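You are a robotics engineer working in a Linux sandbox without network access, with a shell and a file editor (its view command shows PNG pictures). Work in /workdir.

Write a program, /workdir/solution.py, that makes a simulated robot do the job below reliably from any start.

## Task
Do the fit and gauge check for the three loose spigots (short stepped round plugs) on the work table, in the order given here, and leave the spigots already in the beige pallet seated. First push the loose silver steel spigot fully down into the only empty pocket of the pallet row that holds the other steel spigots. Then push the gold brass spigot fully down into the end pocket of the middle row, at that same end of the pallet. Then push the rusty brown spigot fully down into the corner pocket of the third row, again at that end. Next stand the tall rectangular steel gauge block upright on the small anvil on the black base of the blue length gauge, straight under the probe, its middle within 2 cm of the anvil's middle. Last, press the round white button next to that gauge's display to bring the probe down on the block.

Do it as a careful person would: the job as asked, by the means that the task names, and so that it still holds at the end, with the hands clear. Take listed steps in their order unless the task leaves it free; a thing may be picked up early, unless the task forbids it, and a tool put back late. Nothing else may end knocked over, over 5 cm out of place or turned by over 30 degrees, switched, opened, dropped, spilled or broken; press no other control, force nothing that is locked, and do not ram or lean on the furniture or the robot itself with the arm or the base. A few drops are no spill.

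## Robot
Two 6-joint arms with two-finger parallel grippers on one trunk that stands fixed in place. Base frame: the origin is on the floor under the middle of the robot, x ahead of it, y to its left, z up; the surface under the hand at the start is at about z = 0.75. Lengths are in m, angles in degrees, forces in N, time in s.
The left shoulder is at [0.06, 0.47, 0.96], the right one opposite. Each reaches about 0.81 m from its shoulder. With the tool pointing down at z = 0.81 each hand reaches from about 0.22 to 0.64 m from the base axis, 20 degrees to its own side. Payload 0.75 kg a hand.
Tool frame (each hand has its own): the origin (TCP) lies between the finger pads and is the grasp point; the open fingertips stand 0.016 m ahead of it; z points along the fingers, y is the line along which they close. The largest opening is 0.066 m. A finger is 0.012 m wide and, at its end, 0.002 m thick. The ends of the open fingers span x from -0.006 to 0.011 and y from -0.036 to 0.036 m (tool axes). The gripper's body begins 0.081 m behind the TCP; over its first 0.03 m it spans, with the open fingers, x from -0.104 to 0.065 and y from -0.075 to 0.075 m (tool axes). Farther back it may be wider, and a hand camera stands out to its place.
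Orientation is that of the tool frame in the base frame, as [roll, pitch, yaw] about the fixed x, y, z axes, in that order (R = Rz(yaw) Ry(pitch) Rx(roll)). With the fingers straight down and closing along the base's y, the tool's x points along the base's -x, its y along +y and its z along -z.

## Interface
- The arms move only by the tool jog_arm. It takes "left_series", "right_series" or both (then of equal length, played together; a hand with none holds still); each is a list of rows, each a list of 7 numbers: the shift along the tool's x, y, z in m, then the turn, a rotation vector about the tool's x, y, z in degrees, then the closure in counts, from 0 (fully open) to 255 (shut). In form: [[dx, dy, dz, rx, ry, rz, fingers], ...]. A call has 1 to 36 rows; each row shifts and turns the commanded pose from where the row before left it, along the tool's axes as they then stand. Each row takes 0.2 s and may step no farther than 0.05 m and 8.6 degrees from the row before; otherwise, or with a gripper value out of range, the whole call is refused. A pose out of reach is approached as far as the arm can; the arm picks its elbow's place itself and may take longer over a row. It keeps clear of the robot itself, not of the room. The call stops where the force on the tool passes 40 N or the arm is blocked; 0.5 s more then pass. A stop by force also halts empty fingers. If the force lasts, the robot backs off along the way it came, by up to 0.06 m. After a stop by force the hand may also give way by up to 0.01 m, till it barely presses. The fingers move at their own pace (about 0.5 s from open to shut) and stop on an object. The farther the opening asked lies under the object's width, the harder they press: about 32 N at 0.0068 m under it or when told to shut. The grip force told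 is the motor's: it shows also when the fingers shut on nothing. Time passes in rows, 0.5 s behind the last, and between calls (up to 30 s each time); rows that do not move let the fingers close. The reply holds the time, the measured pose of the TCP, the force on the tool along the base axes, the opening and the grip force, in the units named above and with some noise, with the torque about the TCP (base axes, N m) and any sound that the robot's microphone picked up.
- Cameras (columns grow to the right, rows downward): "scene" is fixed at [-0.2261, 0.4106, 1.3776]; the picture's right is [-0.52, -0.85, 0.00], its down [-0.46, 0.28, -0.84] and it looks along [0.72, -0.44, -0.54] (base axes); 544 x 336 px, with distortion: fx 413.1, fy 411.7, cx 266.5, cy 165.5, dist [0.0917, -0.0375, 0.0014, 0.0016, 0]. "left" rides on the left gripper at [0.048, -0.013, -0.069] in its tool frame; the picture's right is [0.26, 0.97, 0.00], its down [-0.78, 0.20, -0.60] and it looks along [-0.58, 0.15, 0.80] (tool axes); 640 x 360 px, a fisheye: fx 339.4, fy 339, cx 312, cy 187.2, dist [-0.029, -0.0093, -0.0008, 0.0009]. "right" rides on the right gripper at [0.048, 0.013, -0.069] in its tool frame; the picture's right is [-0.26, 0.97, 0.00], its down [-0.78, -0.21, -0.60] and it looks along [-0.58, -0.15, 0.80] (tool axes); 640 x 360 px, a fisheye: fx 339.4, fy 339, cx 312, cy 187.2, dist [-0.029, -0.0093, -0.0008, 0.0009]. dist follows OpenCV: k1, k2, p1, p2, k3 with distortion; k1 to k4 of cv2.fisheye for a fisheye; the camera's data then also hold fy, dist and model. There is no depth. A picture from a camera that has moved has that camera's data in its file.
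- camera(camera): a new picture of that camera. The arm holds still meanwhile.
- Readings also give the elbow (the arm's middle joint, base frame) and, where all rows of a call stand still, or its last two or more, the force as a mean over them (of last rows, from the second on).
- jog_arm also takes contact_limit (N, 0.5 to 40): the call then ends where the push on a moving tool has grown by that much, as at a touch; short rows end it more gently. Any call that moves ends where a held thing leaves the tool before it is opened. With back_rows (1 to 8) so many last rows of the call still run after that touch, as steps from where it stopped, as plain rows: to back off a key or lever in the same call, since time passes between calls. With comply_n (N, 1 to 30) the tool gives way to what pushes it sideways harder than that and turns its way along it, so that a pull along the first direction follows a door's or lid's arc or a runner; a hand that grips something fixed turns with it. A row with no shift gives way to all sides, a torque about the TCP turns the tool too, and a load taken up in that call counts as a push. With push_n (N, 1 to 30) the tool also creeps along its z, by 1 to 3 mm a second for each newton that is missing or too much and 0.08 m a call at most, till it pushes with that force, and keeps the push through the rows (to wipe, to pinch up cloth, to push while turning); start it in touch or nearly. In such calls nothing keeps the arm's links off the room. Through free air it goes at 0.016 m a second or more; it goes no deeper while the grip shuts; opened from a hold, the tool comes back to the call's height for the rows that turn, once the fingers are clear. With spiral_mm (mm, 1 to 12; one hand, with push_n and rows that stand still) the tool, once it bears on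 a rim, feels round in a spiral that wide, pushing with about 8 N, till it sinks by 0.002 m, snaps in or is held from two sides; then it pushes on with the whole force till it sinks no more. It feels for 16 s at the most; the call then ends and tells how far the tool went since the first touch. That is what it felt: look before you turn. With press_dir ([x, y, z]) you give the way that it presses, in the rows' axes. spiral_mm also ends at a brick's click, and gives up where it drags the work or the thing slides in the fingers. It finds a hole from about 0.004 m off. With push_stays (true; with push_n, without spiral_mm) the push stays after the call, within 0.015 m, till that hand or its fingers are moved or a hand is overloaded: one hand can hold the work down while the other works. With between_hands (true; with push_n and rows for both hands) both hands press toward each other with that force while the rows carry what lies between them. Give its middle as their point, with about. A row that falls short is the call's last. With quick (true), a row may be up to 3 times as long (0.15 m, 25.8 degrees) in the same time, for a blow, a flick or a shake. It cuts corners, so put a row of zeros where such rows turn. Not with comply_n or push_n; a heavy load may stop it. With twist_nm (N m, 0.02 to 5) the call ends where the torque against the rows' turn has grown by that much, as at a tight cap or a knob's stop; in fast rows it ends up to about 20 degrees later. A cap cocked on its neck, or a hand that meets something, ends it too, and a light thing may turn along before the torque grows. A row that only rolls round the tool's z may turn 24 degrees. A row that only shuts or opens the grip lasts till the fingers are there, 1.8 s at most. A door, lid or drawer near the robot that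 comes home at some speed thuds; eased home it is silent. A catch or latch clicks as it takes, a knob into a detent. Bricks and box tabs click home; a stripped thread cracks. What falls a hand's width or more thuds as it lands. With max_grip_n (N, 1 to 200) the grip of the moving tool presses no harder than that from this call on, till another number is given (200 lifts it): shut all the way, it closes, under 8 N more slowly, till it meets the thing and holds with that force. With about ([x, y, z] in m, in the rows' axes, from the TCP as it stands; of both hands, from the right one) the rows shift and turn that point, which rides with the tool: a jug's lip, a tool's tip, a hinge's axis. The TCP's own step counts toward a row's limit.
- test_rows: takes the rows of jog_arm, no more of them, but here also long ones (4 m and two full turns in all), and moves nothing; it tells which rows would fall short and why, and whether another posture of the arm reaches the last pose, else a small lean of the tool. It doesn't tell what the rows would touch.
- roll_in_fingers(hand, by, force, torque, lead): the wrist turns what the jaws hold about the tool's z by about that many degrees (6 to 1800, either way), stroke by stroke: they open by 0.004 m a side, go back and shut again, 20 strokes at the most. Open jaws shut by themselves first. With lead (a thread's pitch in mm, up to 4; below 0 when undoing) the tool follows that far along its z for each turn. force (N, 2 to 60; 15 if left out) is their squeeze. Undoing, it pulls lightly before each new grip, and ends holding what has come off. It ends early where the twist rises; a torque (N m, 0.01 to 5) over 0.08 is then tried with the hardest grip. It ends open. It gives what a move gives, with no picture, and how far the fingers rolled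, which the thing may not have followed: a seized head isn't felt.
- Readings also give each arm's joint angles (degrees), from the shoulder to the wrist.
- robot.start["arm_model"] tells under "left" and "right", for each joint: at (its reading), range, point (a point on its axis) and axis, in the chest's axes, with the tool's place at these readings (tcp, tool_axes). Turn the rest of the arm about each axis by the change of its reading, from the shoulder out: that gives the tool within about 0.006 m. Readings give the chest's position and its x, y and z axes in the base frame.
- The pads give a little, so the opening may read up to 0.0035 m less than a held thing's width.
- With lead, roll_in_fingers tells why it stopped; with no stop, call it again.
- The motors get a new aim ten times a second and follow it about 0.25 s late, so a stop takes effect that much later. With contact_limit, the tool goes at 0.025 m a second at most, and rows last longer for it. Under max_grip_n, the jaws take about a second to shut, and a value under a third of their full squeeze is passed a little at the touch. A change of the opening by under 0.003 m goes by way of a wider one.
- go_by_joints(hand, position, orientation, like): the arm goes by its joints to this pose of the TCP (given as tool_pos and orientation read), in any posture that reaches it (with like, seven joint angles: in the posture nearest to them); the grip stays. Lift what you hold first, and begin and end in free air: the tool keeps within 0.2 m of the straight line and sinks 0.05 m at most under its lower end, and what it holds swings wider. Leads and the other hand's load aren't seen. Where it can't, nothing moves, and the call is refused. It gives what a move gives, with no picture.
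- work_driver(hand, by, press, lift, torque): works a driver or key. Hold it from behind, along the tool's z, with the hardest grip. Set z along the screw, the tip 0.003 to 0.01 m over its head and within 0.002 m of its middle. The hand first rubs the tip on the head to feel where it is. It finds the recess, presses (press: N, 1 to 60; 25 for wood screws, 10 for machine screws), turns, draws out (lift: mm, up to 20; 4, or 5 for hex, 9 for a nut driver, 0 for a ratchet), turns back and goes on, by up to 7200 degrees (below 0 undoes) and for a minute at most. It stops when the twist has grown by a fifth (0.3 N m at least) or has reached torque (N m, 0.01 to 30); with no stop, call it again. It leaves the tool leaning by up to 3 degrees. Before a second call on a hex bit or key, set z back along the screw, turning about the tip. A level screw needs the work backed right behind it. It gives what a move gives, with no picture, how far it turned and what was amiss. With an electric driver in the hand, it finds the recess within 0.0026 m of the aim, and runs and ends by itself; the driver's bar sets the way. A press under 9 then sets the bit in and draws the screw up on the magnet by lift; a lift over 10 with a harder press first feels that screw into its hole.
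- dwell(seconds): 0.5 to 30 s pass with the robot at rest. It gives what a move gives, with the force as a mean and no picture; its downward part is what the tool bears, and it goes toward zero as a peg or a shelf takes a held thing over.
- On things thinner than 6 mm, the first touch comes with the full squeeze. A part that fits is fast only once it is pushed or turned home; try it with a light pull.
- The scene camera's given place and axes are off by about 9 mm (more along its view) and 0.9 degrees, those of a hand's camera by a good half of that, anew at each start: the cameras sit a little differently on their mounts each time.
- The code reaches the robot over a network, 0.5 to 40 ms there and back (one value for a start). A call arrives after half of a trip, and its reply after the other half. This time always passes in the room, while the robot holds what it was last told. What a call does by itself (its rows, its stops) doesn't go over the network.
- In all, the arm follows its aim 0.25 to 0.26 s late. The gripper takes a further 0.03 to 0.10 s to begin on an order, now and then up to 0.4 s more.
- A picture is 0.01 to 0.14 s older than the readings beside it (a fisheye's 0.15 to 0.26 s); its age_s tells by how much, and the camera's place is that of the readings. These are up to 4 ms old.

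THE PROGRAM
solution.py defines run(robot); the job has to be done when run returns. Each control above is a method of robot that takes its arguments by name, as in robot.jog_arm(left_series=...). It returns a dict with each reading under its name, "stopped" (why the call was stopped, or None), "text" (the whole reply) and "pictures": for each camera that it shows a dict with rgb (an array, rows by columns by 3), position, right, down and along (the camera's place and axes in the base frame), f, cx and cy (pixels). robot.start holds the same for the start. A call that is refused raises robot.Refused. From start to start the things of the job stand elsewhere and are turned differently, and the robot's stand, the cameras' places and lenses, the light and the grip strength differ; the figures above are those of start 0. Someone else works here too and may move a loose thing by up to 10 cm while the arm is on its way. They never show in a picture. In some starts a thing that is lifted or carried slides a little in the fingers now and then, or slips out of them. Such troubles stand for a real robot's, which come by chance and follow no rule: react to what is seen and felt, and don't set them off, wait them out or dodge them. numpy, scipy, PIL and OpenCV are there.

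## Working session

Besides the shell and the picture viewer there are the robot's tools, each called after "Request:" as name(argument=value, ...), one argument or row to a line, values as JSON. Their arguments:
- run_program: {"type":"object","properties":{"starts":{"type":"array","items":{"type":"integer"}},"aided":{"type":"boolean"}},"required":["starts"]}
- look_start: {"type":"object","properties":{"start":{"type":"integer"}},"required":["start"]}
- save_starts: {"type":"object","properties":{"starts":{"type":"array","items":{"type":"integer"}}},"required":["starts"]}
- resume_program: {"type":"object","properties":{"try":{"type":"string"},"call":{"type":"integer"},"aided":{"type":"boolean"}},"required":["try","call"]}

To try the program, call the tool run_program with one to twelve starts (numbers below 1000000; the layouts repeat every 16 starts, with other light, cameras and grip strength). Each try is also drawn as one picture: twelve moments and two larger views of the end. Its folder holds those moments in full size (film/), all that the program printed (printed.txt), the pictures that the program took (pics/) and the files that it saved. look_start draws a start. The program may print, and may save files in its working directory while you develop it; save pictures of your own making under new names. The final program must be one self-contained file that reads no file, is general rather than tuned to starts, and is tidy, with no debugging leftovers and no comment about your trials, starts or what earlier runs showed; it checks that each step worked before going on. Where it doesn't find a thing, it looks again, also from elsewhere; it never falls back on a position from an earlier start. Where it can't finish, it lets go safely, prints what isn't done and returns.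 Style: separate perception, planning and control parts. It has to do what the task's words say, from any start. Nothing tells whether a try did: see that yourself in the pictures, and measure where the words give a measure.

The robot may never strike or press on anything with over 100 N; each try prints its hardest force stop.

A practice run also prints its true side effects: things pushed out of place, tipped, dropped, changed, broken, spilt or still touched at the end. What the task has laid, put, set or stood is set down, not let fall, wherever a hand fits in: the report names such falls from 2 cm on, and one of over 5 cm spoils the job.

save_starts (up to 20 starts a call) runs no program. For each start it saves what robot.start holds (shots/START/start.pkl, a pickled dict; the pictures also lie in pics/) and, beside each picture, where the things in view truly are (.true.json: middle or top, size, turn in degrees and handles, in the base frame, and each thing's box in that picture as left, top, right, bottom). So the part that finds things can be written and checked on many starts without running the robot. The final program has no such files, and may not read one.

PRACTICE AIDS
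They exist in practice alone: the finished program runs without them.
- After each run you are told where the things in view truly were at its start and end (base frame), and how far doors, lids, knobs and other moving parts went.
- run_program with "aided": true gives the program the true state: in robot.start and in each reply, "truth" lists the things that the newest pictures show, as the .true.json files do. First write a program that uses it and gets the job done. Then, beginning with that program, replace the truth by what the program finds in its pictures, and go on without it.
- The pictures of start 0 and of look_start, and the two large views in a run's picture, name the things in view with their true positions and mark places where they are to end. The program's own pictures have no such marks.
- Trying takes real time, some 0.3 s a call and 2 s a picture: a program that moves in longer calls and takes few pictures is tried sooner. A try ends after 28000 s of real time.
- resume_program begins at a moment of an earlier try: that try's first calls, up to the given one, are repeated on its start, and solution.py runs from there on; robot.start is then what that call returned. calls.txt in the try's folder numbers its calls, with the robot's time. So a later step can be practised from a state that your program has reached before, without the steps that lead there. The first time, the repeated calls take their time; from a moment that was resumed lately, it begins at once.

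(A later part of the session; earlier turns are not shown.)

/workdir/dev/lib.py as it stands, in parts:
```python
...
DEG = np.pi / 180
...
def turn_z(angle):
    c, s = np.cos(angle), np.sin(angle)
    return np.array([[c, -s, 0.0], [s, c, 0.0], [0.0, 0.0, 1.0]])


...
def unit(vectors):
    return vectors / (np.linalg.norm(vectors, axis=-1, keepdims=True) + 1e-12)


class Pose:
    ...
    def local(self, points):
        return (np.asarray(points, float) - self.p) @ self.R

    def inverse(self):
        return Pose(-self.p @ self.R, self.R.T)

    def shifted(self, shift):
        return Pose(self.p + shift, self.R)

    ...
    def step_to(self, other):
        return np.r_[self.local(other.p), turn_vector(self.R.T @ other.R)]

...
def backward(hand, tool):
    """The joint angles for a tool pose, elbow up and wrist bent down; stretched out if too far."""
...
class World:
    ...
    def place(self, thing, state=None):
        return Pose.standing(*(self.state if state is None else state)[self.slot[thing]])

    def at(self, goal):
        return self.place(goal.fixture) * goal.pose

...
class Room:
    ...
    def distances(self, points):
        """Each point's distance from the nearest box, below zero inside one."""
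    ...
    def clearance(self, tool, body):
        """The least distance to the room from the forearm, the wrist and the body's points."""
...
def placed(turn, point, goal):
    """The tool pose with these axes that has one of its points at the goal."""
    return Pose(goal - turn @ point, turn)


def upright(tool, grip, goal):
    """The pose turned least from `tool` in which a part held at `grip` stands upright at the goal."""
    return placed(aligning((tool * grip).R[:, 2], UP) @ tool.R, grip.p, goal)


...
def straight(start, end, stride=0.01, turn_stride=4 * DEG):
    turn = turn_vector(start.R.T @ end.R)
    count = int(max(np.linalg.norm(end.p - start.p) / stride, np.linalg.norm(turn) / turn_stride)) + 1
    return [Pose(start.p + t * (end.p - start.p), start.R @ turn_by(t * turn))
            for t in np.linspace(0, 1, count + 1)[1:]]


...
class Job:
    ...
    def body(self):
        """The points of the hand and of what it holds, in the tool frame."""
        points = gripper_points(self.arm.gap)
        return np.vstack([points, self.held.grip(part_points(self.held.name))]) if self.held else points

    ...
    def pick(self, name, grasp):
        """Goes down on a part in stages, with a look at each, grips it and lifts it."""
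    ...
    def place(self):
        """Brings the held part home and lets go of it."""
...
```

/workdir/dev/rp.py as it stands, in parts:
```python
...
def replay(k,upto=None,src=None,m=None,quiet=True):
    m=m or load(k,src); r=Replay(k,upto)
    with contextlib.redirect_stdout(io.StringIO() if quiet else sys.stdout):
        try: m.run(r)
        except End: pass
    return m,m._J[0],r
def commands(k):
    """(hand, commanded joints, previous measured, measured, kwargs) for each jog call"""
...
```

```bash
cd /workdir && cat dev/debug.py dev/rp.py dev/ed.py dev/pv.py dev/tr.py dev/a1.py dev/a2.py dev/t4.py; ls runs; ls runs/010_start8 | head -20; ls shots | head -40
```

```text
# ---- development hooks
import pickle as _pickle, time as _time, traceback as _tb
np.set_printoptions(precision=4, suppress=True, linewidth=220)
_run = run
_J = []
_init = Job.__init__
def _init2(self, robot):
    _J[:] = [self]; _init(self, robot)
Job.__init__ = _init2


class _Rec:
    def __init__(s, robot):
        s.robot, s.start, s.Refused, s.log, s.n, s.truth = robot, robot.start, robot.Refused, [], 0, None
    def __getattr__(s, k):
        f = getattr(s.robot, k)
        def call(**kw):
            r = f(**kw); s.n += 1
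            q = dict(r)
            if q.get('pictures'): q['pictures'] = {c: {a: b for a, b in p.items() if a != 'rgb'} for c, p in q['pictures'].items()}
            s.log.append((k, kw, q))
            if k == 'camera': s.truth = r.get('truth'); print('  [%d %s]' % (s.n, kw['camera']))
            for key in r:
                if 'sound' in key or 'hear' in key: print('  [%d] sound' % s.n, key, r[key])
            return r
        return call


_drive = Arm.drive
def _drive2(self, targets, *a, **k):
    j0 = self.joints
    _drive(self, targets, *a, **k)
    print('    [%d] drive %s n=%d head %s err %s mm %s F %s' % (self.robot.n, self.hand[0], len(targets), self.heading.astype(int), np.round((targets[-1] - self.joints) / DEG, 2),
          np.round((forward(self.hand, targets[-1]).p - forward(self.hand, self.joints).p) * 1e3, 1), self.reply[self.hand + '_ft_force']))
Arm.drive = _drive2


def _trace(owner, name, show):
    g = globals() if owner is None else None
    f = g[name] if g else getattr(owner, name)
    def w(*a, **k):
        r = f(*a, **k)
        try: print(' ', name, show(r, *a, **k))
        except Exception as e: print(' ', name, 'trace error', repr(e))
        return r
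    if g: g[name] = w
    else: setattr(owner, name, w)

def _foot(j):
    if not j.held: return None
    p = j.arm.tool * j.held.grip
    return np.round((p.p - j.world.at(j.held.grasp.goal).p) * 1e3, 1), round(p.lean / DEG, 1)
_trace(None, 'fit_held', lambda r, v, n, t, g: ('%.2f %.2f' % (r.score, r.seen), np.round((t * g).step_to(r.pose) * [1e3, 1e3, 1e3, 57, 57, 57], 1)))
_trace(None, 'locate_fingers', lambda r, *a: r and round(r.score, 2))
_trace(None, 'shows_length', lambda r, *a: r)
_trace(Job, 'held_foot', lambda r, j: _foot(j))
_trace(Job, 'lower', lambda r, j, t: (r, _foot(j)))
_trace(Job, 'choose_pockets', lambda r, j: (j.pockets, {k: np.round(v, 2).tolist() for k, v in sorted(j.world.evidence.items()) if k[0] == 0 or max(v) > .45}))
_trace(Job, 'choose_grasp', lambda r, j, n, g: (n, r.hand, round(r.cost, 2), r.goal is g))
_trace(Job, 'inspect', lambda r, j, v, n, g: np.round((r.p - g.part.p) * 1e3, 1))
def _conf(r, w, v, n, g):
    f = fit_standing(v, n, Pose(w.at(g).p, w.parts[n].R), 0.005, 0.003)
    return r, '%.2f %.2f' % (f.score, f.seen), np.round((f.pose.p - w.at(g).p) * 1e3, 1)
_trace(World, 'confirm', _conf)
_trace(World, 'note_parts', lambda r, *a: {n[:5]: (round(f.score, 2), *np.round(f.pose.p[:2], 3).tolist()) for n, f in r.items()})
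_trace(Arm, 'bear_down', lambda r, a, f: (f, a.reply[a.hand + '_ft_force'], a.tool(FINGERTIP)))
_recover = Job.recover
def _recover2(self):
    print('SETBACK'); self.picture(self.arm.hand); _recover(self)
Job.recover = _recover2


def run(robot):
    rec = _Rec(robot); t = _time.time()
    try:
        _run(rec)
    except Exception:
        print(_tb.format_exc())
    finally:
        print('calls', rec.n, 'cpu %.0f' % _time.process_time(), 'wall %.0f' % (_time.time() - t))
        if type(robot).__name__ != 'Replay':
            _pickle.dump((dict(robot.start), rec.log), open('log.pkl', 'wb'))
"""Replay of a logged try with the solution.py of that try (or another file)."""
import pickle, glob, sys, types, cv2, numpy as np, io, contextlib
class End(BaseException): pass
def folder(k): return sorted(glob.glob(f'/workdir/runs/{k}*'))[0]
class Replay:
    replay=1
    class Refused(Exception): pass
    def __init__(s,k,upto=None):
        s.dir=folder(k); s.start,s.log=pickle.load(open(s.dir+'/log.pkl','rb')); s.n=0; s.upto=upto or len(s.log)
        s.files=dict(zip([i for i,l in enumerate(s.log) if l[0]=='camera'],sorted([f for f in glob.glob(s.dir+'/pics/*.png') if not f.split('/')[-1].startswith('000')],key=lambda f:int(f.split('/')[-1].split('_')[0]))))
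    def reply(s,i):
        k,kw,r=s.log[i]; r=dict(r)
        if r.get('pictures'): r['pictures']={c:dict(p,rgb=cv2.imread(s.files[i])[:,:,::-1].copy()) for c,p in r['pictures'].items()}
        return r
    def __getattr__(s,k):
        def call(**kw):
            if s.n>=s.upto: raise End()
            assert s.log[s.n][0]==k,(s.n,k,s.log[s.n][0]); s.n+=1
            return s.reply(s.n-1)
        return call
def load(k,src=None):
    m=types.ModuleType('sol'); sys.modules['sol']=m; exec(compile(open(src or folder(k)+'/solution.py').read(),'sol','exec'),m.__dict__); return m
def replay(k,upto=None,src=None,m=None,quiet=True):
    m=m or load(k,src); r=Replay(k,upto)
    with contextlib.redirect_stdout(io.StringIO() if quiet else sys.stdout):
        try: m.run(r)
        except End: pass
    return m,m._J[0],r
def commands(k):
    """(hand, commanded joints, previous measured, measured, kwargs) for each jog call"""
    import lib as L
    start,log=pickle.load(open(folder(k)+'/log.pkl','rb')); cmd={}; out=[]; last={h:L.backward(h,L.tool_reading(start,h)) for h in L.HANDS}
    for i,(name,kw,r) in enumerate(log):
        if name=='go_by_joints': h=kw['hand']; cmd[h]=L.Pose(kw['position'],L.Rotation.from_euler('xyz',kw['orientation'],degrees=True).as_matrix())
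        elif name=='jog_arm':
            h=[a for a in kw if a.endswith('series')][0].split('_')[0]
            if h not in cmd: continue
            path=[L.backward(h,cmd[h])]
            for row in kw[h+'_series']: cmd[h]=cmd[h].stepped(np.r_[row[:3],np.array(row[3:6])*L.DEG]); path.append(L.backward(h,cmd[h]))
            out.append(dict(i=i+1,hand=h,path=np.array(path),before=last[h],after=L.backward(h,L.tool_reading(r,h)),r=r))
        else: continue
        last[h]=L.backward(h,L.tool_reading(r,h))
    return out
def sub(path, old, new, count=1):
    path='/workdir/src/'+{'a':'a_head','b':'b_perception','c':'c_estimation','d':'d_planning','e':'e_control'}[path]+'.py'
    s=open(path).read(); assert old in s, (path, old); open(path,'w').write(s.replace(old,new,count))
"""pv.py RUN call call ... : montage of the pictures taken at these calls (my numbering)"""
import sys; from rp import *
r=Replay(sys.argv[1]); keys=sorted(r.files)
calls=[int(a) for a in sys.argv[2:]]
ims=[]
for c in calls:
    i=keys[c] if c<0 else c-1
    im=cv2.imread(r.files[i]); im=cv2.resize(im,(640,360)); im=np.clip((im/255.)**.8*255,0,255).astype(np.uint8); cv2.putText(im,str(i+1),(5,20),0,.6,(0,255,255),2); ims.append(im)
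if len(ims)%2: ims.append(ims[0]*0)
cv2.imwrite('../v/m.png',np.vstack([np.hstack(ims[i:i+2]) for i in range(0,len(ims),2)]))
"""tr.py RUN: when the loose things truly moved"""
import sys; from rp import *
np.set_printoptions(precision=3,suppress=True)
r=Replay(sys.argv[1]); last={}
for i,(k,kw,q) in enumerate([('start',{},r.start)]+r.log):
    if 'left_tool_pos' in q: tool={h:np.array(q[h+'_tool_pos']) for h in('left','right')}; gap={h:q[h+'_finger_gap'] for h in tool}
    T=q.get('truth') or []
    if isinstance(T,dict): T=T['things']
    seen=set()
    for t in T:
        n=t['name']
        if n in('brass spigot','rusty spigot','gauge block','steel spigot','parts pallet') and n not in seen:
            c=np.array(t['centre'])
            if n=='steel spigot' and n in last and c[2]>.78 and abs(t['yaw']+90)<6: continue
            seen.add(n); h=min(tool,key=lambda h:np.linalg.norm(tool[h]-c))
            if n not in last or np.linalg.norm(c-last[n][0])>.004 or abs(t['tilt']-last[n][2])>3:
                print(i,k,n,c,'tilt',t['tilt'],'yaw',t['yaw'],'last seen',last.get(n,(0,None))[1],'tool',h[0],tool[h],'gap',gap[h])
            last[n]=(c,i,t['tilt'])
from rp import *
from lib import *
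np.set_printoptions(precision=2,suppress=True,linewidth=220,sign=' ')
import sys
for c in commands(sys.argv[1]):
    if not int(sys.argv[2])<=c['i']<=int(sys.argv[3]): continue
    j=np.array(c['r'][c['hand']+'_joint angles'])[[0,1,3,4,5,6]]
    print(c['i'],'q',(c['after']/DEG).round(1),'d',np.abs(c['after']/DEG)-np.abs(j),'cmdmove',(c['path'][-1]-c['path'][0])/DEG,'move',(c['after']-c['before'])/DEG,'lead',(c['path'][-1]-c['after'])/DEG)
from rp import *
from lib import *
np.set_printoptions(precision=2,suppress=True,linewidth=220,sign=' ')
import sys
for c in commands(sys.argv[1]):
    if not int(sys.argv[2])<=c['i']<=int(sys.argv[3]): continue
    h=c['hand']; q=c['after']; r=c['r']
    j=np.array(r[h+'_joint angles'])[[1,3,5]]
    F=np.array(r.get(h+'_mean force') or r[h+'_ft_force']); T=np.array(r[h+'_torque'])
    t=forward(h,q); W=np.array([turn_vector(forward(h,q+d).R@t.R.T) for d in 1e-6*np.eye(6)])/1e-6
    tau=point_slopes(h,q,np.zeros(3)).T@F+W@T
    k=[1,2,4]
    print(c['i'],'q',(q[k]/DEG),'read',j,'move',((q-c['before'])/DEG)[k],'lead',((c['path'][-1]-q)/DEG)[k],'tau',tau[k],'|F| %.0f'%np.linalg.norm(F))
from dv import *
def mkworld(s):
    st=start(s); T=truth(s); w=World(st)
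    for k in('pallet','gauge'): w.state[w.slot[k]]=*T[k].p[:2],T[k].yaw; w.found.add(k)
    for n in SPIGOTS+(BLOCK,): w.parts[n]=T[n]
    for c in range(1,5): w.filled[(0,c)]=[1]
    return w,T
def desc(hand,tool,w,name):
    z=tool.R[:,2]; j=backward(hand,tool)/DEG; return 'tilt %2.0f j %s cl %.0f'%(np.arccos(-z[2])/DEG,np.round(j).astype(int).tolist(),Room(w,hand,name).clearance(tool,gripper_points(open_gap(name)))*1e3)
def gd(g,w,n): return '%s %.1f %s | %s'%(g.hand[0],g.cost,desc(g.hand,g.pick,w,n),desc(g.hand,g.place,w,n))
if __name__=='__main__':
  for s in range(16):
    w,T=mkworld(s); busy=None
    for i,n in enumerate(SPIGOTS+(BLOCK,)):
        goal=pocket_goal(i,0) if i<3 else anvil_goal()
        t=time.time(); g=plan_grasp(w,n,w.parts[n],goal,busy); lim=5 if n==BLOCK else 3
        if g is None or g.cost>lim or n==BLOCK: print(s,n[:5],g and gd(g,w,n),'%.1fs'%(time.time()-t))
        if g is None or g.cost>lim:
            p=w.parts[n].p
            spots=[q for q in (np.array([x,y,TABLE_Z]) for x in np.arange(.3,.53,.055) for y in p[1]+np.arange(-.18,.19,.06)) if w.is_open(q) and (np.abs(w.place('pallet').local(q)[:2])>PALLET_HALF+.04).any() and all(apart(q,o.p)>.06 for k,o in w.parts.items() if k!=n)]
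            t=time.time(); g=plan_relay(w,n,goal,spots,busy,g.cost-.7 if g else 99); print('   relay',len(spots),g and gd(g,w,n),'%.1fs'%(time.time()-t))
            if g:
                w.parts[n]=g.place*g.pick.inverse()*g.part; print('   at',w.parts[n].p.round(3),'from',p.round(3)); g=plan_grasp(w,n,w.parts[n],goal,g.hand); print('   then',g and gd(g,w,n))
        if g: busy=g.hand
        del w.parts[n]
        if i<3: w.filled[(i,0)]=[1]
002_start0
003_start0
004_start0
005_start1
006_start10
006_start11
007_start7
008_start0
009_start0
009_start12
009_start2
009_start3
010_start1
010_start4
010_start5
010_start6
010_start7
010_start8
calls.txt
film
film.png
log.pkl
pics
printed.txt
solution.py
0
1
10
11
12
13
14
15
2
3
4
5
6
7
8
9
```

View /workdir/start0/pics/000_scene.png

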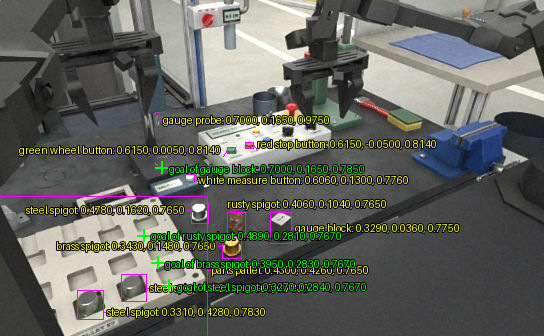

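```bash
cd /workdir/dev && grep -n "choose_grasp" -A400 ../runs/010_start8/printed.txt | awk '/gauge block/{f=1} f' | cut -c1-220 | head -90
```

```text
179:  choose_grasp ('gauge block', 'right', np.float64(4.5), True)
180-    [136] drive r n=17 head [ 1 -1  1 -1  1 -1] err [ 0.31  0.09  0.04 -0.75 -0.01  0.39] mm [0.3 1.8 0.7] F [9.0, 10.6, -7.9]
181-  [137 right]
182-  note_parts {'gauge': (0.63, 0.455, -0.204)}
183-  inspect [ 0.  -0.8  1.6]
184-    [138] drive r n=6 head [1 1 1 0 0 0] err [ 0.05 -0.26 -0.43  0.76  0.2   0.02] mm [-0.2  2.   2.4] F [-2.8, -3.5, 3.8]
185-    [139] drive r n=1 head [ 1 -1  0  0  0  0] err [ 0.08  0.16  0.06 -0.19 -0.05  0.26] mm [-0.3  0.2 -1.2] F [2.4, 3.5, -8.8]
186-  [140 right]
187-  inspect [ 0.8 -1.4  0.4]
188-    [141] drive r n=4 head [ 0  1 -1  0  0  0] err [-0.03  0.17  0.11 -0.07 -0.09 -0.15] mm [-0.4 -0.9 -1.7] F [-7.6, -10.1, 6.1]
189-    [142] drive r n=1 head [-1  1  1  0  0  0] err [ 0.24  0.14 -0.12  0.13  0.26  0.15] mm [-1.4  1.1 -0.4] F [1.7, 2.5, 4.9]
190-    [143] drive r n=1 head [1 0 1 0 0 0] err [-0.08 -0.03 -0.03  0.03 -0.11 -0.21] mm [ 0.5 -0.   0. ] F [6.3, 8.6, -3.7]
191-  [144 right]
192-  inspect [ 0.4 -1.5  0.9]
193-    [146] drive r n=4 head [ 0 -1  1  0  0  0] err [ 0.02 -0.08  0.65 -0.43  0.08  0.28] mm [-1.3 -2.8 -0.8] F [10.8, 13.0, -15.5]
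194-  [147 right]
195-  fit_held ('0.88 0.64', array([-0.3,  0.3, -0.1, -0.2,  0.6, -1. ]))
196-  held_foot (array([-244.5,  -69.5,   -3.2]), np.float64(2.4))
197-    [148] drive r n=23 head [ 1  1 -1 -1  1 -1] err [-0.13  0.22  0.28  0.46  0.24 -0.07] mm [-1.5 -2.5 -5.7] F [-23.0, -17.9, 1.9]
198-  [149 right]
199-  fit_held ('0.90 0.64', array([ 0.2,  0.2,  0.1,  0. , -0.1, -0.1]))
200-  held_foot (array([ 1.6,  2.6, 16. ]), np.float64(0.7))
201-    [150] drive r n=1 head [-1 -1  1 -1 -1  1] err [-0.1   0.07  0.13  0.38  0.11  0.19] mm [-0.6 -1.4 -2.5] F [27.3, 18.1, -13.3]
202-    [151] drive r n=3 head [0 1 0 0 0 0] err [-0.1  -0.21  0.02  0.11  0.22 -0.05] mm [ 0.5 -1.4  2. ] F [-20.7, -12.9, 2.1]
203-  [152 right]
204-  fit_held ('0.90 0.64', array([-0. , -0.1, -0. , -0.1,  0. ,  0.1]))
205-  held_foot (array([-0.6,  1.5,  5. ]), np.float64(0.5))
206-    [153] drive r n=2 head [-1  1 -1  0  0  0] err [-0.12 -0.22  1.09 -0.77 -0.61  0.72] mm [-1.1 -2.4 -3.5] F [-17.8, -12.1, 1.3]
207-    [154] drive r n=4 head [-1  1  1  0  0  0] err [ 0.11  0.33  0.23  0.36  0.48 -0.4 ] mm [-3.  -0.7 -6.8] F [1.2, 1.3, 1.0]
208-  lower (False, (array([3.4, 1.2, 7. ]), np.float64(0.8)))
209-the right arm stopped (stopped in row 4 (right hand): the force on the tool passed its limit at 40 N (the readings are from after the stop); the commanded pose is now the measured one)
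210-SETBACK
211-  [156 right]
212-not done: the right arm stopped (stopped in row 5 (right hand): the force on the tool passed its limit at 40 N (the readings are from after the stop); the commanded pose is now the measured one) ['steel spigot', 'bra
213-Traceback (most recent call last):
214-  File "solution.py", line 1798, in run
215-    _run(rec)
216-    ~~~~^^^^^
217-  File "solution.py", line 1720, in run
218-    Job(robot).run()
219-    ~~~~~~~~~~~~~~^^
220-  File "solution.py", line 1716, in run
221-    self.park()
222-    ~~~~~~~~~^^
223-  File "solution.py", line 1369, in park
224-    self.travel(parked(self.arm.hand))
225-    ~~~~~~~~~~~^^^^^^^^^^^^^^^^^^^^^^^
226-  File "solution.py", line 1360, in travel
227-    self.arm.follow(legs)
228-    ~~~~~~~~~~~~~~~^^^^^^
229-  File "solution.py", line 1289, in follow
230-    self.drive([self.world.readings_for(self.hand, tool) for leg in legs for tool in leg])
231-    ~~~~~~~~~~^^^^^^^^^^^^^^^^^^^^^^^^^^^^^^^^^^^^^^^^^^^^^^^^^^^^^^^^^^^^^^^^^^^^^^^^^^^^
232-  File "solution.py", line 1754, in _drive2
233-    _drive(self, targets, *a, **k)
234-    ~~~~~~^^^^^^^^^^^^^^^^^^^^^^^^
235-  File "solution.py", line 1279, in drive
236-    self.play([forward(self.hand, command) for command in commands[1:]])
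237-    ~~~~~~~~~^^^^^^^^^^^^^^^^^^^^^^^^^^^^^^^^^^^^^^^^^^^^^^^^^^^^^^^^^^^
238-  File "solution.py", line 1268, in play
239-    self.call(self.robot.jog_arm, **{self.hand + "_series": rows[first:first + 36]})
240-    ~~~~~~~~~^^^^^^^^^^^^^^^^^^^^^^^^^^^^^^^^^^^^^^^^^^^^^^^^^^^^^^^^^^^^^^^^^^^^^^^
241-  File "solution.py", line 1236, in call
242-    raise Setback(f"the {self.hand} arm stopped ({trouble})")
243-<run_path>.Setback: the right arm stopped (stopped in row 4 (right hand): the force on the tool passed its limit at 40 N (the readings are from after the stop); the commanded pose is now the measured one)
244-
245-calls 159 cpu 31 wall 644
```

```bash
cd /workdir/dev && cat > c7.py <<'E'
from rp import *
import numpy as np
np.set_printoptions(precision=3,suppress=True,linewidth=200)
m,j,r=replay('010_start7',138)
print(j.held.name, j.arm.hand, j.arm.joints/m.DEG)
g=j.held.grasp
print('pick',m.backward(g.hand,g.pick)/m.DEG,'place',m.backward(g.hand,g.place)/m.DEG, g.cost)
end=m.upright(g.place,j.held.grip,j.world.at(g.goal).p+g.goal.lift*m.UP)
room=j.room(); body=j.body()
print('end',m.backward(g.hand,end)/m.DEG,room.clearance(end,body),room.clearance(j.arm.tool,body), room.clearance(g.place.shifted(.01*m.UP),body))
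print((g.pick.inverse()*g.part).step_to(j.held.grip))
d=room.distances(end(body)); print(end(body)[d.argmin()],body[d.argmin()], j.world.place('gauge').local(end(body)[d.argmin()]))
E
python c7.py; grep -n "gauge block" -A30 ../runs/010_start7/printed.txt | cut -c1-200 | head -50
```

```text
gauge block right [ 38.378   35.0379 100.5553  -7.4511  90.9154  -9.9343]
pick [39.438  41.3925 98.7784 -9.5333 89.1643 -7.9598] place [ 27.2473  43.1842  85.544  -74.7923  30.5542 -79.3317] 4.322729014061208
end [ 27.256   41.9307  85.3256 -71.8465  31.1033 -82.7745] 0.006744237291612359 0.028463942853599655 0.007489036521759187
[-0.0002 -0.0002 -0.0007 -0.0045  0.0048 -0.0008]
[ 0.6297 -0.2643  0.9283] [ 0.065 -0.015 -0.072] [-0.0248  0.0202  0.1783]
174:  choose_grasp ('gauge block', 'right', np.float64(4.32), True)
175-    [126] drive r n=13 head [-1 -1  1 -1  1  1] err [-0.05  0.28 -0.1  -0.17  0.04  0.01] mm [ 0.5 -0.6 -1.1] F [12.2, 9.3, -7.2]
176-  [127 right]
177-  note_parts {'gauge': (0.71, 0.301, -0.321)}
178-  inspect [ 6.   2.2 -0.6]
179-    [128] drive r n=6 head [-1  1  1  0  0  0] err [ 0.1   0.07 -0.04  0.23  0.8   0.07] mm [-2.2 -0.1  1.7] F [1.8, 0.5, 4.0]
180-    [129] drive r n=1 head [ 1 -1  1  0  0  0] err [ 0.12 -0.32  0.37  0.   -0.06 -0.11] mm [-1.4 -0.3  1. ] F [12.0, 7.7, -8.3]
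181-    [130] drive r n=1 head [ 1 -1  1  0  0  0] err [-0.03  0.05  0.06 -0.01 -0.06 -0.1 ] mm [-0.1 -0.4 -0.5] F [11.6, 7.8, -8.7]
182-  [131 right]
183-  inspect [ 5.7  2.5 -0.3]
184-    [132] drive r n=4 head [ 0  1 -1  0  0  0] err [ 0.01  0.19 -0.54 -0.09  0.19 -0.07] mm [ 2.   1.3 -0. ] F [-8.9, -6.4, 5.3]
185-    [133] drive r n=1 head [-1  1 -1  0  0  0] err [-0.02 -0.3   0.47  0.09 -0.2   0.05] mm [-1.4 -0.8  0.6] F [-11.7, -7.9, 5.5]
186-    [134] drive r n=1 head [ 1 -1  1  0  0  0] err [-0.01  0.04 -0.11 -0.01  0.04 -0.08] mm [ 0.4  0.2 -0. ] F [11.2, 7.8, -9.4]
187-  [135 right]
188-  inspect [ 5.1  2.3 -0.5]
189-    [137] drive r n=4 head [ 0 -1  1  0  0  0] err [ 0.03  0.17 -0.07 -0.01  0.13  0.21] mm [-0.3 -0.1 -0.5] F [12.3, 9.5, -12.6]
190-  [138 right]
191-  fit_held ('0.72 0.74', array([-0.3, -0.2,  0. , -0.3, -0.4, -0. ]))
192-  held_foot (array([-348.5,  -35. ,   -5. ]), np.float64(4.3))
193:there is no free way for the gauge block
194-SETBACK
195-  [139 right]
196-    [140] drive r n=2 head [ 0 -1  1  0  0  0] err [ 0.03 -0.24  0.2  -0.03 -0.06  0.11] mm [-0.4 -0.3  0.8] F [12.4, 8.0, -12.2]
197-  [141 right]
198-  fit_held ('0.72 0.74', array([ 0.1,  0.1,  0. ,  0. , -0. ,  0.2]))
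199-  held_foot (array([-347.7,  -34.1,    4.3]), np.float64(5.5))
200:there is no free way for the gauge block
201-SETBACK
202-  [142 right]
203-    [143] drive r n=2 head [ 0 -1  1  0  0  0] err [-0.02 -0.12  0.05  0.07  0.04 -0.07] mm [-0.2  0.   0.6] F [12.4, 9.6, -12.1]
204-  [144 right]
205-  fit_held ('0.74 0.74', array([ 0.3,  0.3,  0.1,  0.4, -0.2, -0.3]))
206-  held_foot (array([-346.9,  -33.4,   14. ]), np.float64(7.0))
207:there is no free way for the gauge block
208-SETBACK
209-  [145 right]
210-    [146] drive r n=2 head [ 0 -1  1  0  0  0] err [ 0.06 -0.06  0.05 -0.01 -0.    0.06] mm [-0.3  0.1  0.2] F [11.6, 9.3, -10.5]
211-  [147 right]
212-  fit_held ('0.75 0.72', array([ 0. ,  0.2,  0.1,  0.3, -0. ,  0. ]))
213-  held_foot (array([-346.3,  -32.8,   23.9]), np.float64(8.4))
214:there is no free way for the gauge block
215-SETBACK
216-  [148 right]
217-    [149] drive r n=2 head [ 0 -1  1  0  0  0] err [ 0.04  0.04 -0.16  0.01  0.05 -0.05] mm [0.4 0.7 0.2] F [13.0, 10.2, -10.4]
218-  [150 right]
219-  fit_held ('0.76 0.74', array([-0.1, -0.3, -0.1, -0.3,  0. , -0. ]))
220-  held_foot (array([-345.9,  -33.3,   33.7]), np.float64(9.9))
221:there is no free way for the gauge block
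222-SETBACK
223-  [151 right]
```

```bash
cd /workdir/dev && cat >> c7.py <<'E'
start=j.arm.tool; foot=j.held.grip.p
a,b=start(foot),end(foot); print(a,b)
twist=np.arctan2(*(end.R@start.R.T)[[1,0],0]); print('twist',twist/m.DEG)
for share in (0.25,0.5,0.75):
  for side in (0,-.04,.04,-.08,.08):
    across=np.cross(m.UP,m.unit((b-a)*(1,1,0))); middle=a+share*(b-a)+side*across
    corners=[np.r_[p[:2],max(a[2],b[2])] for p in (a,middle,b)]
    stops=[start]+[m.placed(m.turn_z(t*twist)@start.R,foot,c) for t,c in zip((0,share,1),corners)]+[end]
    legs=[m.straight(p,q,.015) for p,q in zip(stops,stops[1:]) if np.abs(p.step_to(q)).max()>.001]
    tools=[t for l in legs for t in l]; J=np.array([m.backward('right',t) for t in [start]+tools])
    cl=[room.clearance(t,body) for t in tools]
    print(share,side,(J.min(0)/m.DEG).round(),(J.max(0)/m.DEG).round(),np.abs(np.diff(J,axis=0)).max()/m.DEG,min(cl),np.argmin(cl),len(cl))
E
python c7.py
```

```text
gauge block right [ 38.378   35.0379 100.5553  -7.4511  90.9154  -9.9343]
pick [39.438  41.3925 98.7784 -9.5333 89.1643 -7.9598] place [ 27.2473  43.1842  85.544  -74.7923  30.5542 -79.3317] 4.322729014061208
end [ 27.256   41.9307  85.3256 -71.8465  31.1033 -82.7745] 0.006744237291612359 0.028463942853599655 0.007489036521759187
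[-0.0002 -0.0002 -0.0007 -0.0045  0.0048 -0.0008]
[ 0.6297 -0.2643  0.9283] [ 0.065 -0.015 -0.072] [-0.0248  0.0202  0.1783]
[ 0.3018 -0.3197  0.78  ] [ 0.6503 -0.2847  0.795 ]
twist 115.03422985233901
0.25 0 [ 26.  33.  83. -72.  30. -94.] [ 42.  42. 101. -10.  92.  -8.] 6.001715188066805 -0.0012947013621486918 30 33
0.25 -0.04 [ 26.  33.  83. -72.  30. -94.] [ 39.  42. 101. -10.  91.  -8.] 6.001715188066805 -0.0012947013621486918 30 33
0.25 0.04 [ 26.  33.  82. -72.  30. -94.] [ 45.  42. 101. -10.  94.  -8.] 6.001715188066805 -0.0012947013621486918 30 33
0.25 -0.08 [ 26.  32.  83. -72.  30. -94.] [ 39.  42. 102. -10.  91.  -8.] 6.001715188066805 -0.0012947013621486918 30 33
0.25 0.08 [ 26.  33.  74. -72.  30. -94.] [ 49.  46. 101. -10.  99.  -8.] 6.001715188066805 -0.0012947013621486918 30 33
0.5 0 [ 26.  33.  83. -72.  30. -94.] [ 42.  42. 101. -10.  92.  -8.] 6.001715188066843 -0.0012947013621486918 30 33
0.5 -0.04 [ 26.  33.  83. -72.  30. -94.] [ 40.  42. 101. -10.  91.  -8.] 6.001715188066843 -0.0012947013621486918 30 33
0.5 0.04 [ 26.  33.  80. -72.  30. -94.] [ 44.  43. 101. -10.  93.  -8.] 6.001715188066843 -0.0012947013621486918 30 33
0.5 -0.08 [ 26.  33.  83. -72.  30. -94.] [ 39.  42. 101. -10.  91.  -8.] 6.001715188066843 -0.0012947013621486918 30 33
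0.5 0.08 [ 26.  33.  71. -72.  30. -94.] [ 48.  48. 101. -10.  94.  -8.] 6.001715188066843 -0.0012947013621486918 30 33
0.75 0 [ 26.  33.  83. -72.  30. -94.] [ 41.  42. 101. -10.  92.  -8.] 6.001715188066843 -0.0012947013621488028 30 33
0.75 -0.04 [ 26.  33.  83. -72.  30. -94.] [ 40.  42. 101. -10.  91.  -8.] 6.001715188066843 -0.0012947013621488028 30 33
0.75 0.04 [ 26.  33.  82. -72.  30. -94.] [ 43.  43. 101. -10.  92.  -8.] 6.001715188066843 -0.0012947013621488028 30 33
0.75 -0.08 [ 26.  33.  83. -72.  30. -94.] [ 39.  42. 101. -10.  91.  -8.] 6.001715188066843 -0.0012947013621488028 30 33
0.75 0.08 [ 26.  33.  73. -72.  30. -94.] [ 45.  47. 101. -10.  93.  -8.] 6.001715188066843 -0.0012947013621488028 30 33
```

```bash
cd /workdir/dev && python a1.py 010_start8 146 159; python a2.py 010_start8 146 159; cat > f1.py <<'E'
from rp import *
from lib import *
import glob
for f in sorted(glob.glob('../runs/009*')+glob.glob('../runs/010*')):
    k=f.split('/')[-1]; lo={1:(999,),-1:(999,)}
    for c in commands(k):
        P=c['path']/DEG; d=np.diff(P,axis=0)
        for s in (1,-1):
            m=(d[:,2]*s>.05)&(d[:,1]*s<-.05)
            if m.any() and P[1:][m,2].min()<lo[s][0]: lo[s]=(round(P[1:][m,2].min(),1),c['i'],bool(c['r']['stopped']))
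    print(k,'retract',lo[1],'extend',lo[-1])
E
python f1.py
```

```text
146 q [ 52.8  38.   97.3 -57.8  63.8 -53.7] d [ 0.07 -0.08  0.09 -0.07 -0.04  0.03] cmdmove [-0.06 -6.8   2.07  0.    0.    0.  ] move [-0.02 -4.83  1.68  0.43 -0.08 -0.28] lead [ 0.04 -3.22  0.15 -0.52  0.11  0.25]
148 q [  32.2   59.9   48.2  -38.3   32.7 -129.8] d [-0.03 -0.19  0.18 -0.13  0.04  0.07] cmdmove [-20.66  24.11 -50.2   19.41 -31.28 -76.23] move [-20.6   21.89 -49.11  19.56 -31.02 -76.05] lead [-0.02 -1.   -0.94 -0.67 -0.15  0.07]
150 q [  32.1   59.8   49.2  -39.6   32.  -128.4] d [-0.05 -0.19  0.18  0.08  0.01 -0.07] cmdmove [-0.15 -3.21  1.87 -0.94 -1.17  1.32] move [-0.02 -0.1   1.   -1.31 -0.74  1.34] lead [-0.16 -4.11 -0.06 -0.3  -0.58  0.05]
151 q [  32.2   60.5   49.2  -39.7   31.8 -128.4] d [-0.01 -0.15  0.16 -0.02  0.09 -0.01] cmdmove [ 0.01  3.54 -0.43  0.   -0.    0.  ] move [ 0.04  0.65 -0.01 -0.11 -0.22  0.05] lead [-0.19 -1.21 -0.48 -0.19 -0.36 -0.  ]
153 q [  32.2   60.9   48.   -38.9   32.4 -129.1] d [-0.02 -0.2   0.25  0.02 -0.   -0.1 ] cmdmove [-0.1   0.23 -0.58  0.   -0.    0.  ] move [-0.01  0.45 -1.21  0.77  0.61 -0.72] lead [-0.28 -1.43  0.16 -0.96 -0.97  0.72]
154 q [  32.    61.    47.9  -39.3   31.9 -128.7] d [ 0.06 -0.14  0.15 -0.02  0.12  0.  ] cmdmove [-0.1   0.39  0.    0.    0.    0.  ] move [-0.21  0.06 -0.01 -0.36 -0.48  0.4 ] lead [-0.16 -1.11  0.17 -0.6  -0.49  0.31]
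155 q [  32.    60.8   49.3  -39.6   31.6 -128.2] d [ 0.07 -0.16  0.11 -0.1   0.19 -0.06] cmdmove [ 0.21 -4.15  1.29  0.   -0.    0.  ] move [ 0.   -0.12  1.37 -0.32 -0.33  0.46] lead [ 0.04 -5.13  0.09 -0.28 -0.16 -0.15]
157 q [  31.9   60.7   49.4  -39.2   31.8 -128.7] d [-0.03 -0.19  0.24 -0.03  0.   -0.01] cmdmove [-0.13 -5.35  0.7   0.04 -0.01 -0.01] move [-0.1  -0.14  0.12  0.43  0.22 -0.45] lead [  0.01 -10.35   0.67  -0.66  -0.38   0.29]
159 q [  31.2   59.3   51.4  -38.9   33.2 -125.3] d [ 0.05 -0.13  0.14 -0.02  0.1  -0.01] cmdmove [-27.14 -73.55  52.1   34.87  55.45 101.81] move [-0.61 -1.49  2.09  0.12  1.32  3.84] lead [-26.67 -74.88  50.09  34.25  53.7   98.47]
146 q [ 38.02  97.29  63.76] read [ 38.1  97.2  63.8] move [-4.83  1.68 -0.08] lead [-3.22  0.15  0.11] tau [ 3.96 -2.73 -4.27] |F| 22
148 q [ 59.91  48.18  32.74] read [ 60.1  48.   32.7] move [ 21.89 -49.11 -31.02] lead [-1.   -0.94 -0.15] tau [ 2.21  5.55  3.84] |F| 29
150 q [ 59.81  49.18  32.01] read [ 60.  49.  32.] move [-0.1   1.   -0.74] lead [-4.11 -0.06 -0.58] tau [ 4.92 -1.91 -3.27] |F| 35
151 q [ 60.45  49.16  31.79] read [ 60.6  49.   31.7] move [ 0.65 -0.01 -0.22] lead [-1.21 -0.48 -0.36] tau [ 1.88  4.87  3.33] |F| 25
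153 q [ 60.9   47.95  32.4 ] read [ 61.1  47.7  32.4] move [ 0.45 -1.21  0.61] lead [-1.43  0.16 -0.97] tau [ 1.72  4.26  2.97] |F| 22
154 q [ 60.96  47.95  31.92] read [ 61.1  47.8  31.8] move [ 0.06 -0.01 -0.48] lead [-1.11  0.17 -0.49] tau [-1.33 -0.92 -0.16] |F| 3
155 q [ 60.84  49.31  31.59] read [ 61.   49.2  31.4] move [-0.12  1.37 -0.33] lead [-5.13  0.09 -0.16] tau [ 6.   -2.14 -4.24] |F| 40
157 q [ 60.71  49.44  31.8 ] read [ 60.9  49.2  31.8] move [-0.14  0.12  0.22] lead [-10.35   0.67  -0.38] tau [-0.71 -1.62 -0.89] |F| 8
159 q [ 59.27  51.44  33.2 ] read [ 59.4  51.3  33.1] move [-1.49  2.09  1.32] lead [-74.88  50.09  53.7 ] tau [ 1.89  5.06  3.73] |F| 24
009_start0 retract (np.float64(42.9), 4, False) extend (np.float64(55.5), 16, False)
009_start12 retract (np.float64(57.0), 11, False) extend (np.float64(56.0), 9, False)
009_start2 retract (np.float64(49.1), 35, False) extend (np.float64(46.0), 16, False)
009_start3 retract (np.float64(36.3), 19, False) extend (np.float64(36.2), 15, False)
010_start1 retract (np.float64(35.9), 2, False) extend (np.float64(35.4), 16, False)
010_start4 retract (np.float64(16.8), 2, False) extend (np.float64(11.3), 2, False)
010_start5 retract (np.float64(54.8), 11, False) extend (np.float64(53.7), 9, False)
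010_start6 retract (np.float64(41.8), 712, False) extend (np.float64(41.6), 405, False)
010_start7 retract (np.float64(44.4), 34, False) extend (np.float64(43.2), 32, False)
010_start8 retract (np.float64(45.5), 123, False) extend (np.float64(44.6), 121, False)
```

```bash
cd /workdir/dev && grep -n "confirm\|choose_grasp\|isn't where\|has moved" -B1 ../runs/010_start6/printed.txt | cut -c1-170 | head -50; grep -h "confirm" -B1 ../runs/010_start[145]/printed.txt | cut -c1-150
```

```text
25-  note_parts {'brass': (0.82, 0.388, -0.094), 'gauge': (0.76, 0.447, -0.251)}
26:  choose_grasp ('steel spigot', 'right', np.float64(1.49), True)
--
75-  [68 right]
76:  confirm (True, '0.70 1.00', array([1.5, 2.2, 1.5]))
77:  choose_grasp ('brass spigot', 'right', np.float64(1.63), True)
--
112-  [93 right]
113:  confirm (True, '0.74 1.00', array([1.1, 1.6, 1.3]))
114:  choose_grasp ('rusty spigot', 'left', np.float64(2.18), True)
--
119-  note_parts {'gauge': (0.8, 0.443, -0.25)}
120:the rusty spigot isn't where it was
--
125-  note_parts {'gauge': (0.85, 0.443, -0.25), 'rusty': (0.71, 0.316, -0.125)}
126:  choose_grasp ('rusty spigot', 'left', np.float64(1.61), True)
--
130-  note_parts {'gauge': (0.77, 0.444, -0.252)}
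131:the rusty spigot isn't where it was
--
136-  note_parts {'gauge': (0.86, 0.442, -0.251), 'rusty': (0.67, 0.316, -0.126)}
137:  choose_grasp ('rusty spigot', 'left', np.float64(1.61), True)
--
188-  [146 left]
189:  confirm (True, '0.70 1.00', array([ 1.9, -1.6,  2.4]))
190:  choose_grasp ('gauge block', 'right', np.float64(4.36), True)
--
223-  [169 right]
224:  confirm (False, '0.24 0.73', array([ 1.7,  1.4, -1.1]))
--
226-  [173 right]
227:  confirm (False, '0.32 1.00', array([ 5.2,  2.9, -4.6]))
--
229-  [176 right]
230:  confirm (False, '0.34 1.00', array([ 4.9,  2.8, -4.7]))
  [67 right]
  confirm (True, '0.65 1.00', array([0.7, 0.6, 1.2]))
--
  [92 right]
  confirm (True, '0.75 1.00', array([1.1, 2.9, 0.8]))
--
  [121 right]
  confirm (True, '0.70 0.86', array([0.3, 0.3, 3. ]))
--
  [148 right]
  confirm (True, '0.70 1.00', array([-1.5, -1.5,  1. ]))
--
  [172 right]
  confirm (True, '0.64 0.56', array([2. , 0.8, 1.8]))
--
  [61 right]
  confirm (True, '0.63 1.00', array([1.5, 2.6, 2.1]))
--
  [86 right]
  confirm (True, '0.81 1.00', array([-0.5, -1.1,  1.2]))
--
  [111 right]
  confirm (True, '0.64 1.00', array([1.6, 0.5, 2.1]))
--
  [133 right]
  confirm (True, '0.56 0.74', array([0.3, 1.3, 4. ]))
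--
  [54 right]
  confirm (True, '0.67 1.00', array([2.8, 2.7, 0.7]))
--
  [104 right]
  confirm (True, '0.75 1.00', array([0.5, 0.2, 2.3]))
--
  [145 right]
  confirm (True, '0.71 1.00', array([1.3, 0.2, 3.4]))
--
  [171 right]
  confirm (True, '0.76 0.78', array([2.4, 2.5, 1.2]))
```

```bash
cd /workdir/dev && sed -n 114,140p ../runs/010_start6/printed.txt | cut -c1-150; python pv.py 010_start6 169 173 176 97 
```

```text
  choose_grasp ('rusty spigot', 'left', np.float64(2.18), True)
    [95] drive r n=37 head [-1 -1  1  1  1 -1] err [-0.09  0.73 -0.21 -0.08  0.25 -0.16] mm [ 1.4 -0.5 -1.5] F [8.7, 0.3, 3.7]
    [98] drive l n=41 head [-1  1 -1  0 -1  0] err [-0.07  0.15 -0.52  0.31 -0.12 -0.17] mm [ 1.  -2.1  1.8] F [-8.8, 21.3, 1.8]
  [99 left]
  note_parts {'gauge': (0.8, 0.443, -0.25)}
  note_parts {'gauge': (0.8, 0.443, -0.25)}
the rusty spigot isn't where it was
SETBACK
  [100 left]
    [102] drive l n=4 head [ 1 -1  1 -1  1  1] err [ 0.05  0.13 -0.48 -0.1   0.38  0.28] mm [ 0.4 -0.5  1.2] F [11.0, -24.5, -4.3]
  [103 left]
  note_parts {'gauge': (0.85, 0.443, -0.25), 'rusty': (0.71, 0.316, -0.125)}
  choose_grasp ('rusty spigot', 'left', np.float64(1.61), True)
    [105] drive l n=4 head [-1  1 -1  1 -1 -1] err [ 0.09 -0.18  0.51  0.23 -0.24 -0.06] mm [ 1.   1.7 -1. ] F [-5.3, 13.3, 3.0]
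  [106 left]
  note_parts {'gauge': (0.77, 0.444, -0.252)}
  note_parts {'gauge': (0.77, 0.444, -0.252)}
the rusty spigot isn't where it was
SETBACK
  [107 left]
    [109] drive l n=4 head [ 1 -1  1 -1  1  1] err [-0.08  0.11 -0.16  0.15 -0.08 -0.28] mm [ 0.  -0.9 -0.2] F [9.9, -24.7, -2.7]
  [110 left]
  note_parts {'gauge': (0.86, 0.442, -0.251), 'rusty': (0.67, 0.316, -0.126)}
  choose_grasp ('rusty spigot', 'left', np.float64(1.61), True)
    [112] drive l n=4 head [-1  1 -1  1 -1 -1] err [-0.07  0.17 -0.26  0.16  0.09 -0.3 ] mm [-0.1 -0.6 -0.4] F [-8.2, 20.8, 1.5]
  [113 left]
  note_parts {'gauge': (0.77, 0.443, -0.251)}Traceback (most recent call last):
  File "/workdir/dev/pv.py", line 8, in <module>
    im=cv2.imread(r.files[i]); im=cv2.resize(im,(640,360)); im=np.clip((im/255.)**.8*255,0,255).astype(np.uint8); cv2.putText(im,str(i+1),(5,20),0,.6,(0,255,255),2); ims.append(im)
                  ~~~~~~~^^^
KeyError: 96
```

```bash
cd /workdir/dev && python pv.py 010_start6 169 173 176 99 103 113
```

```text
(no output)
```

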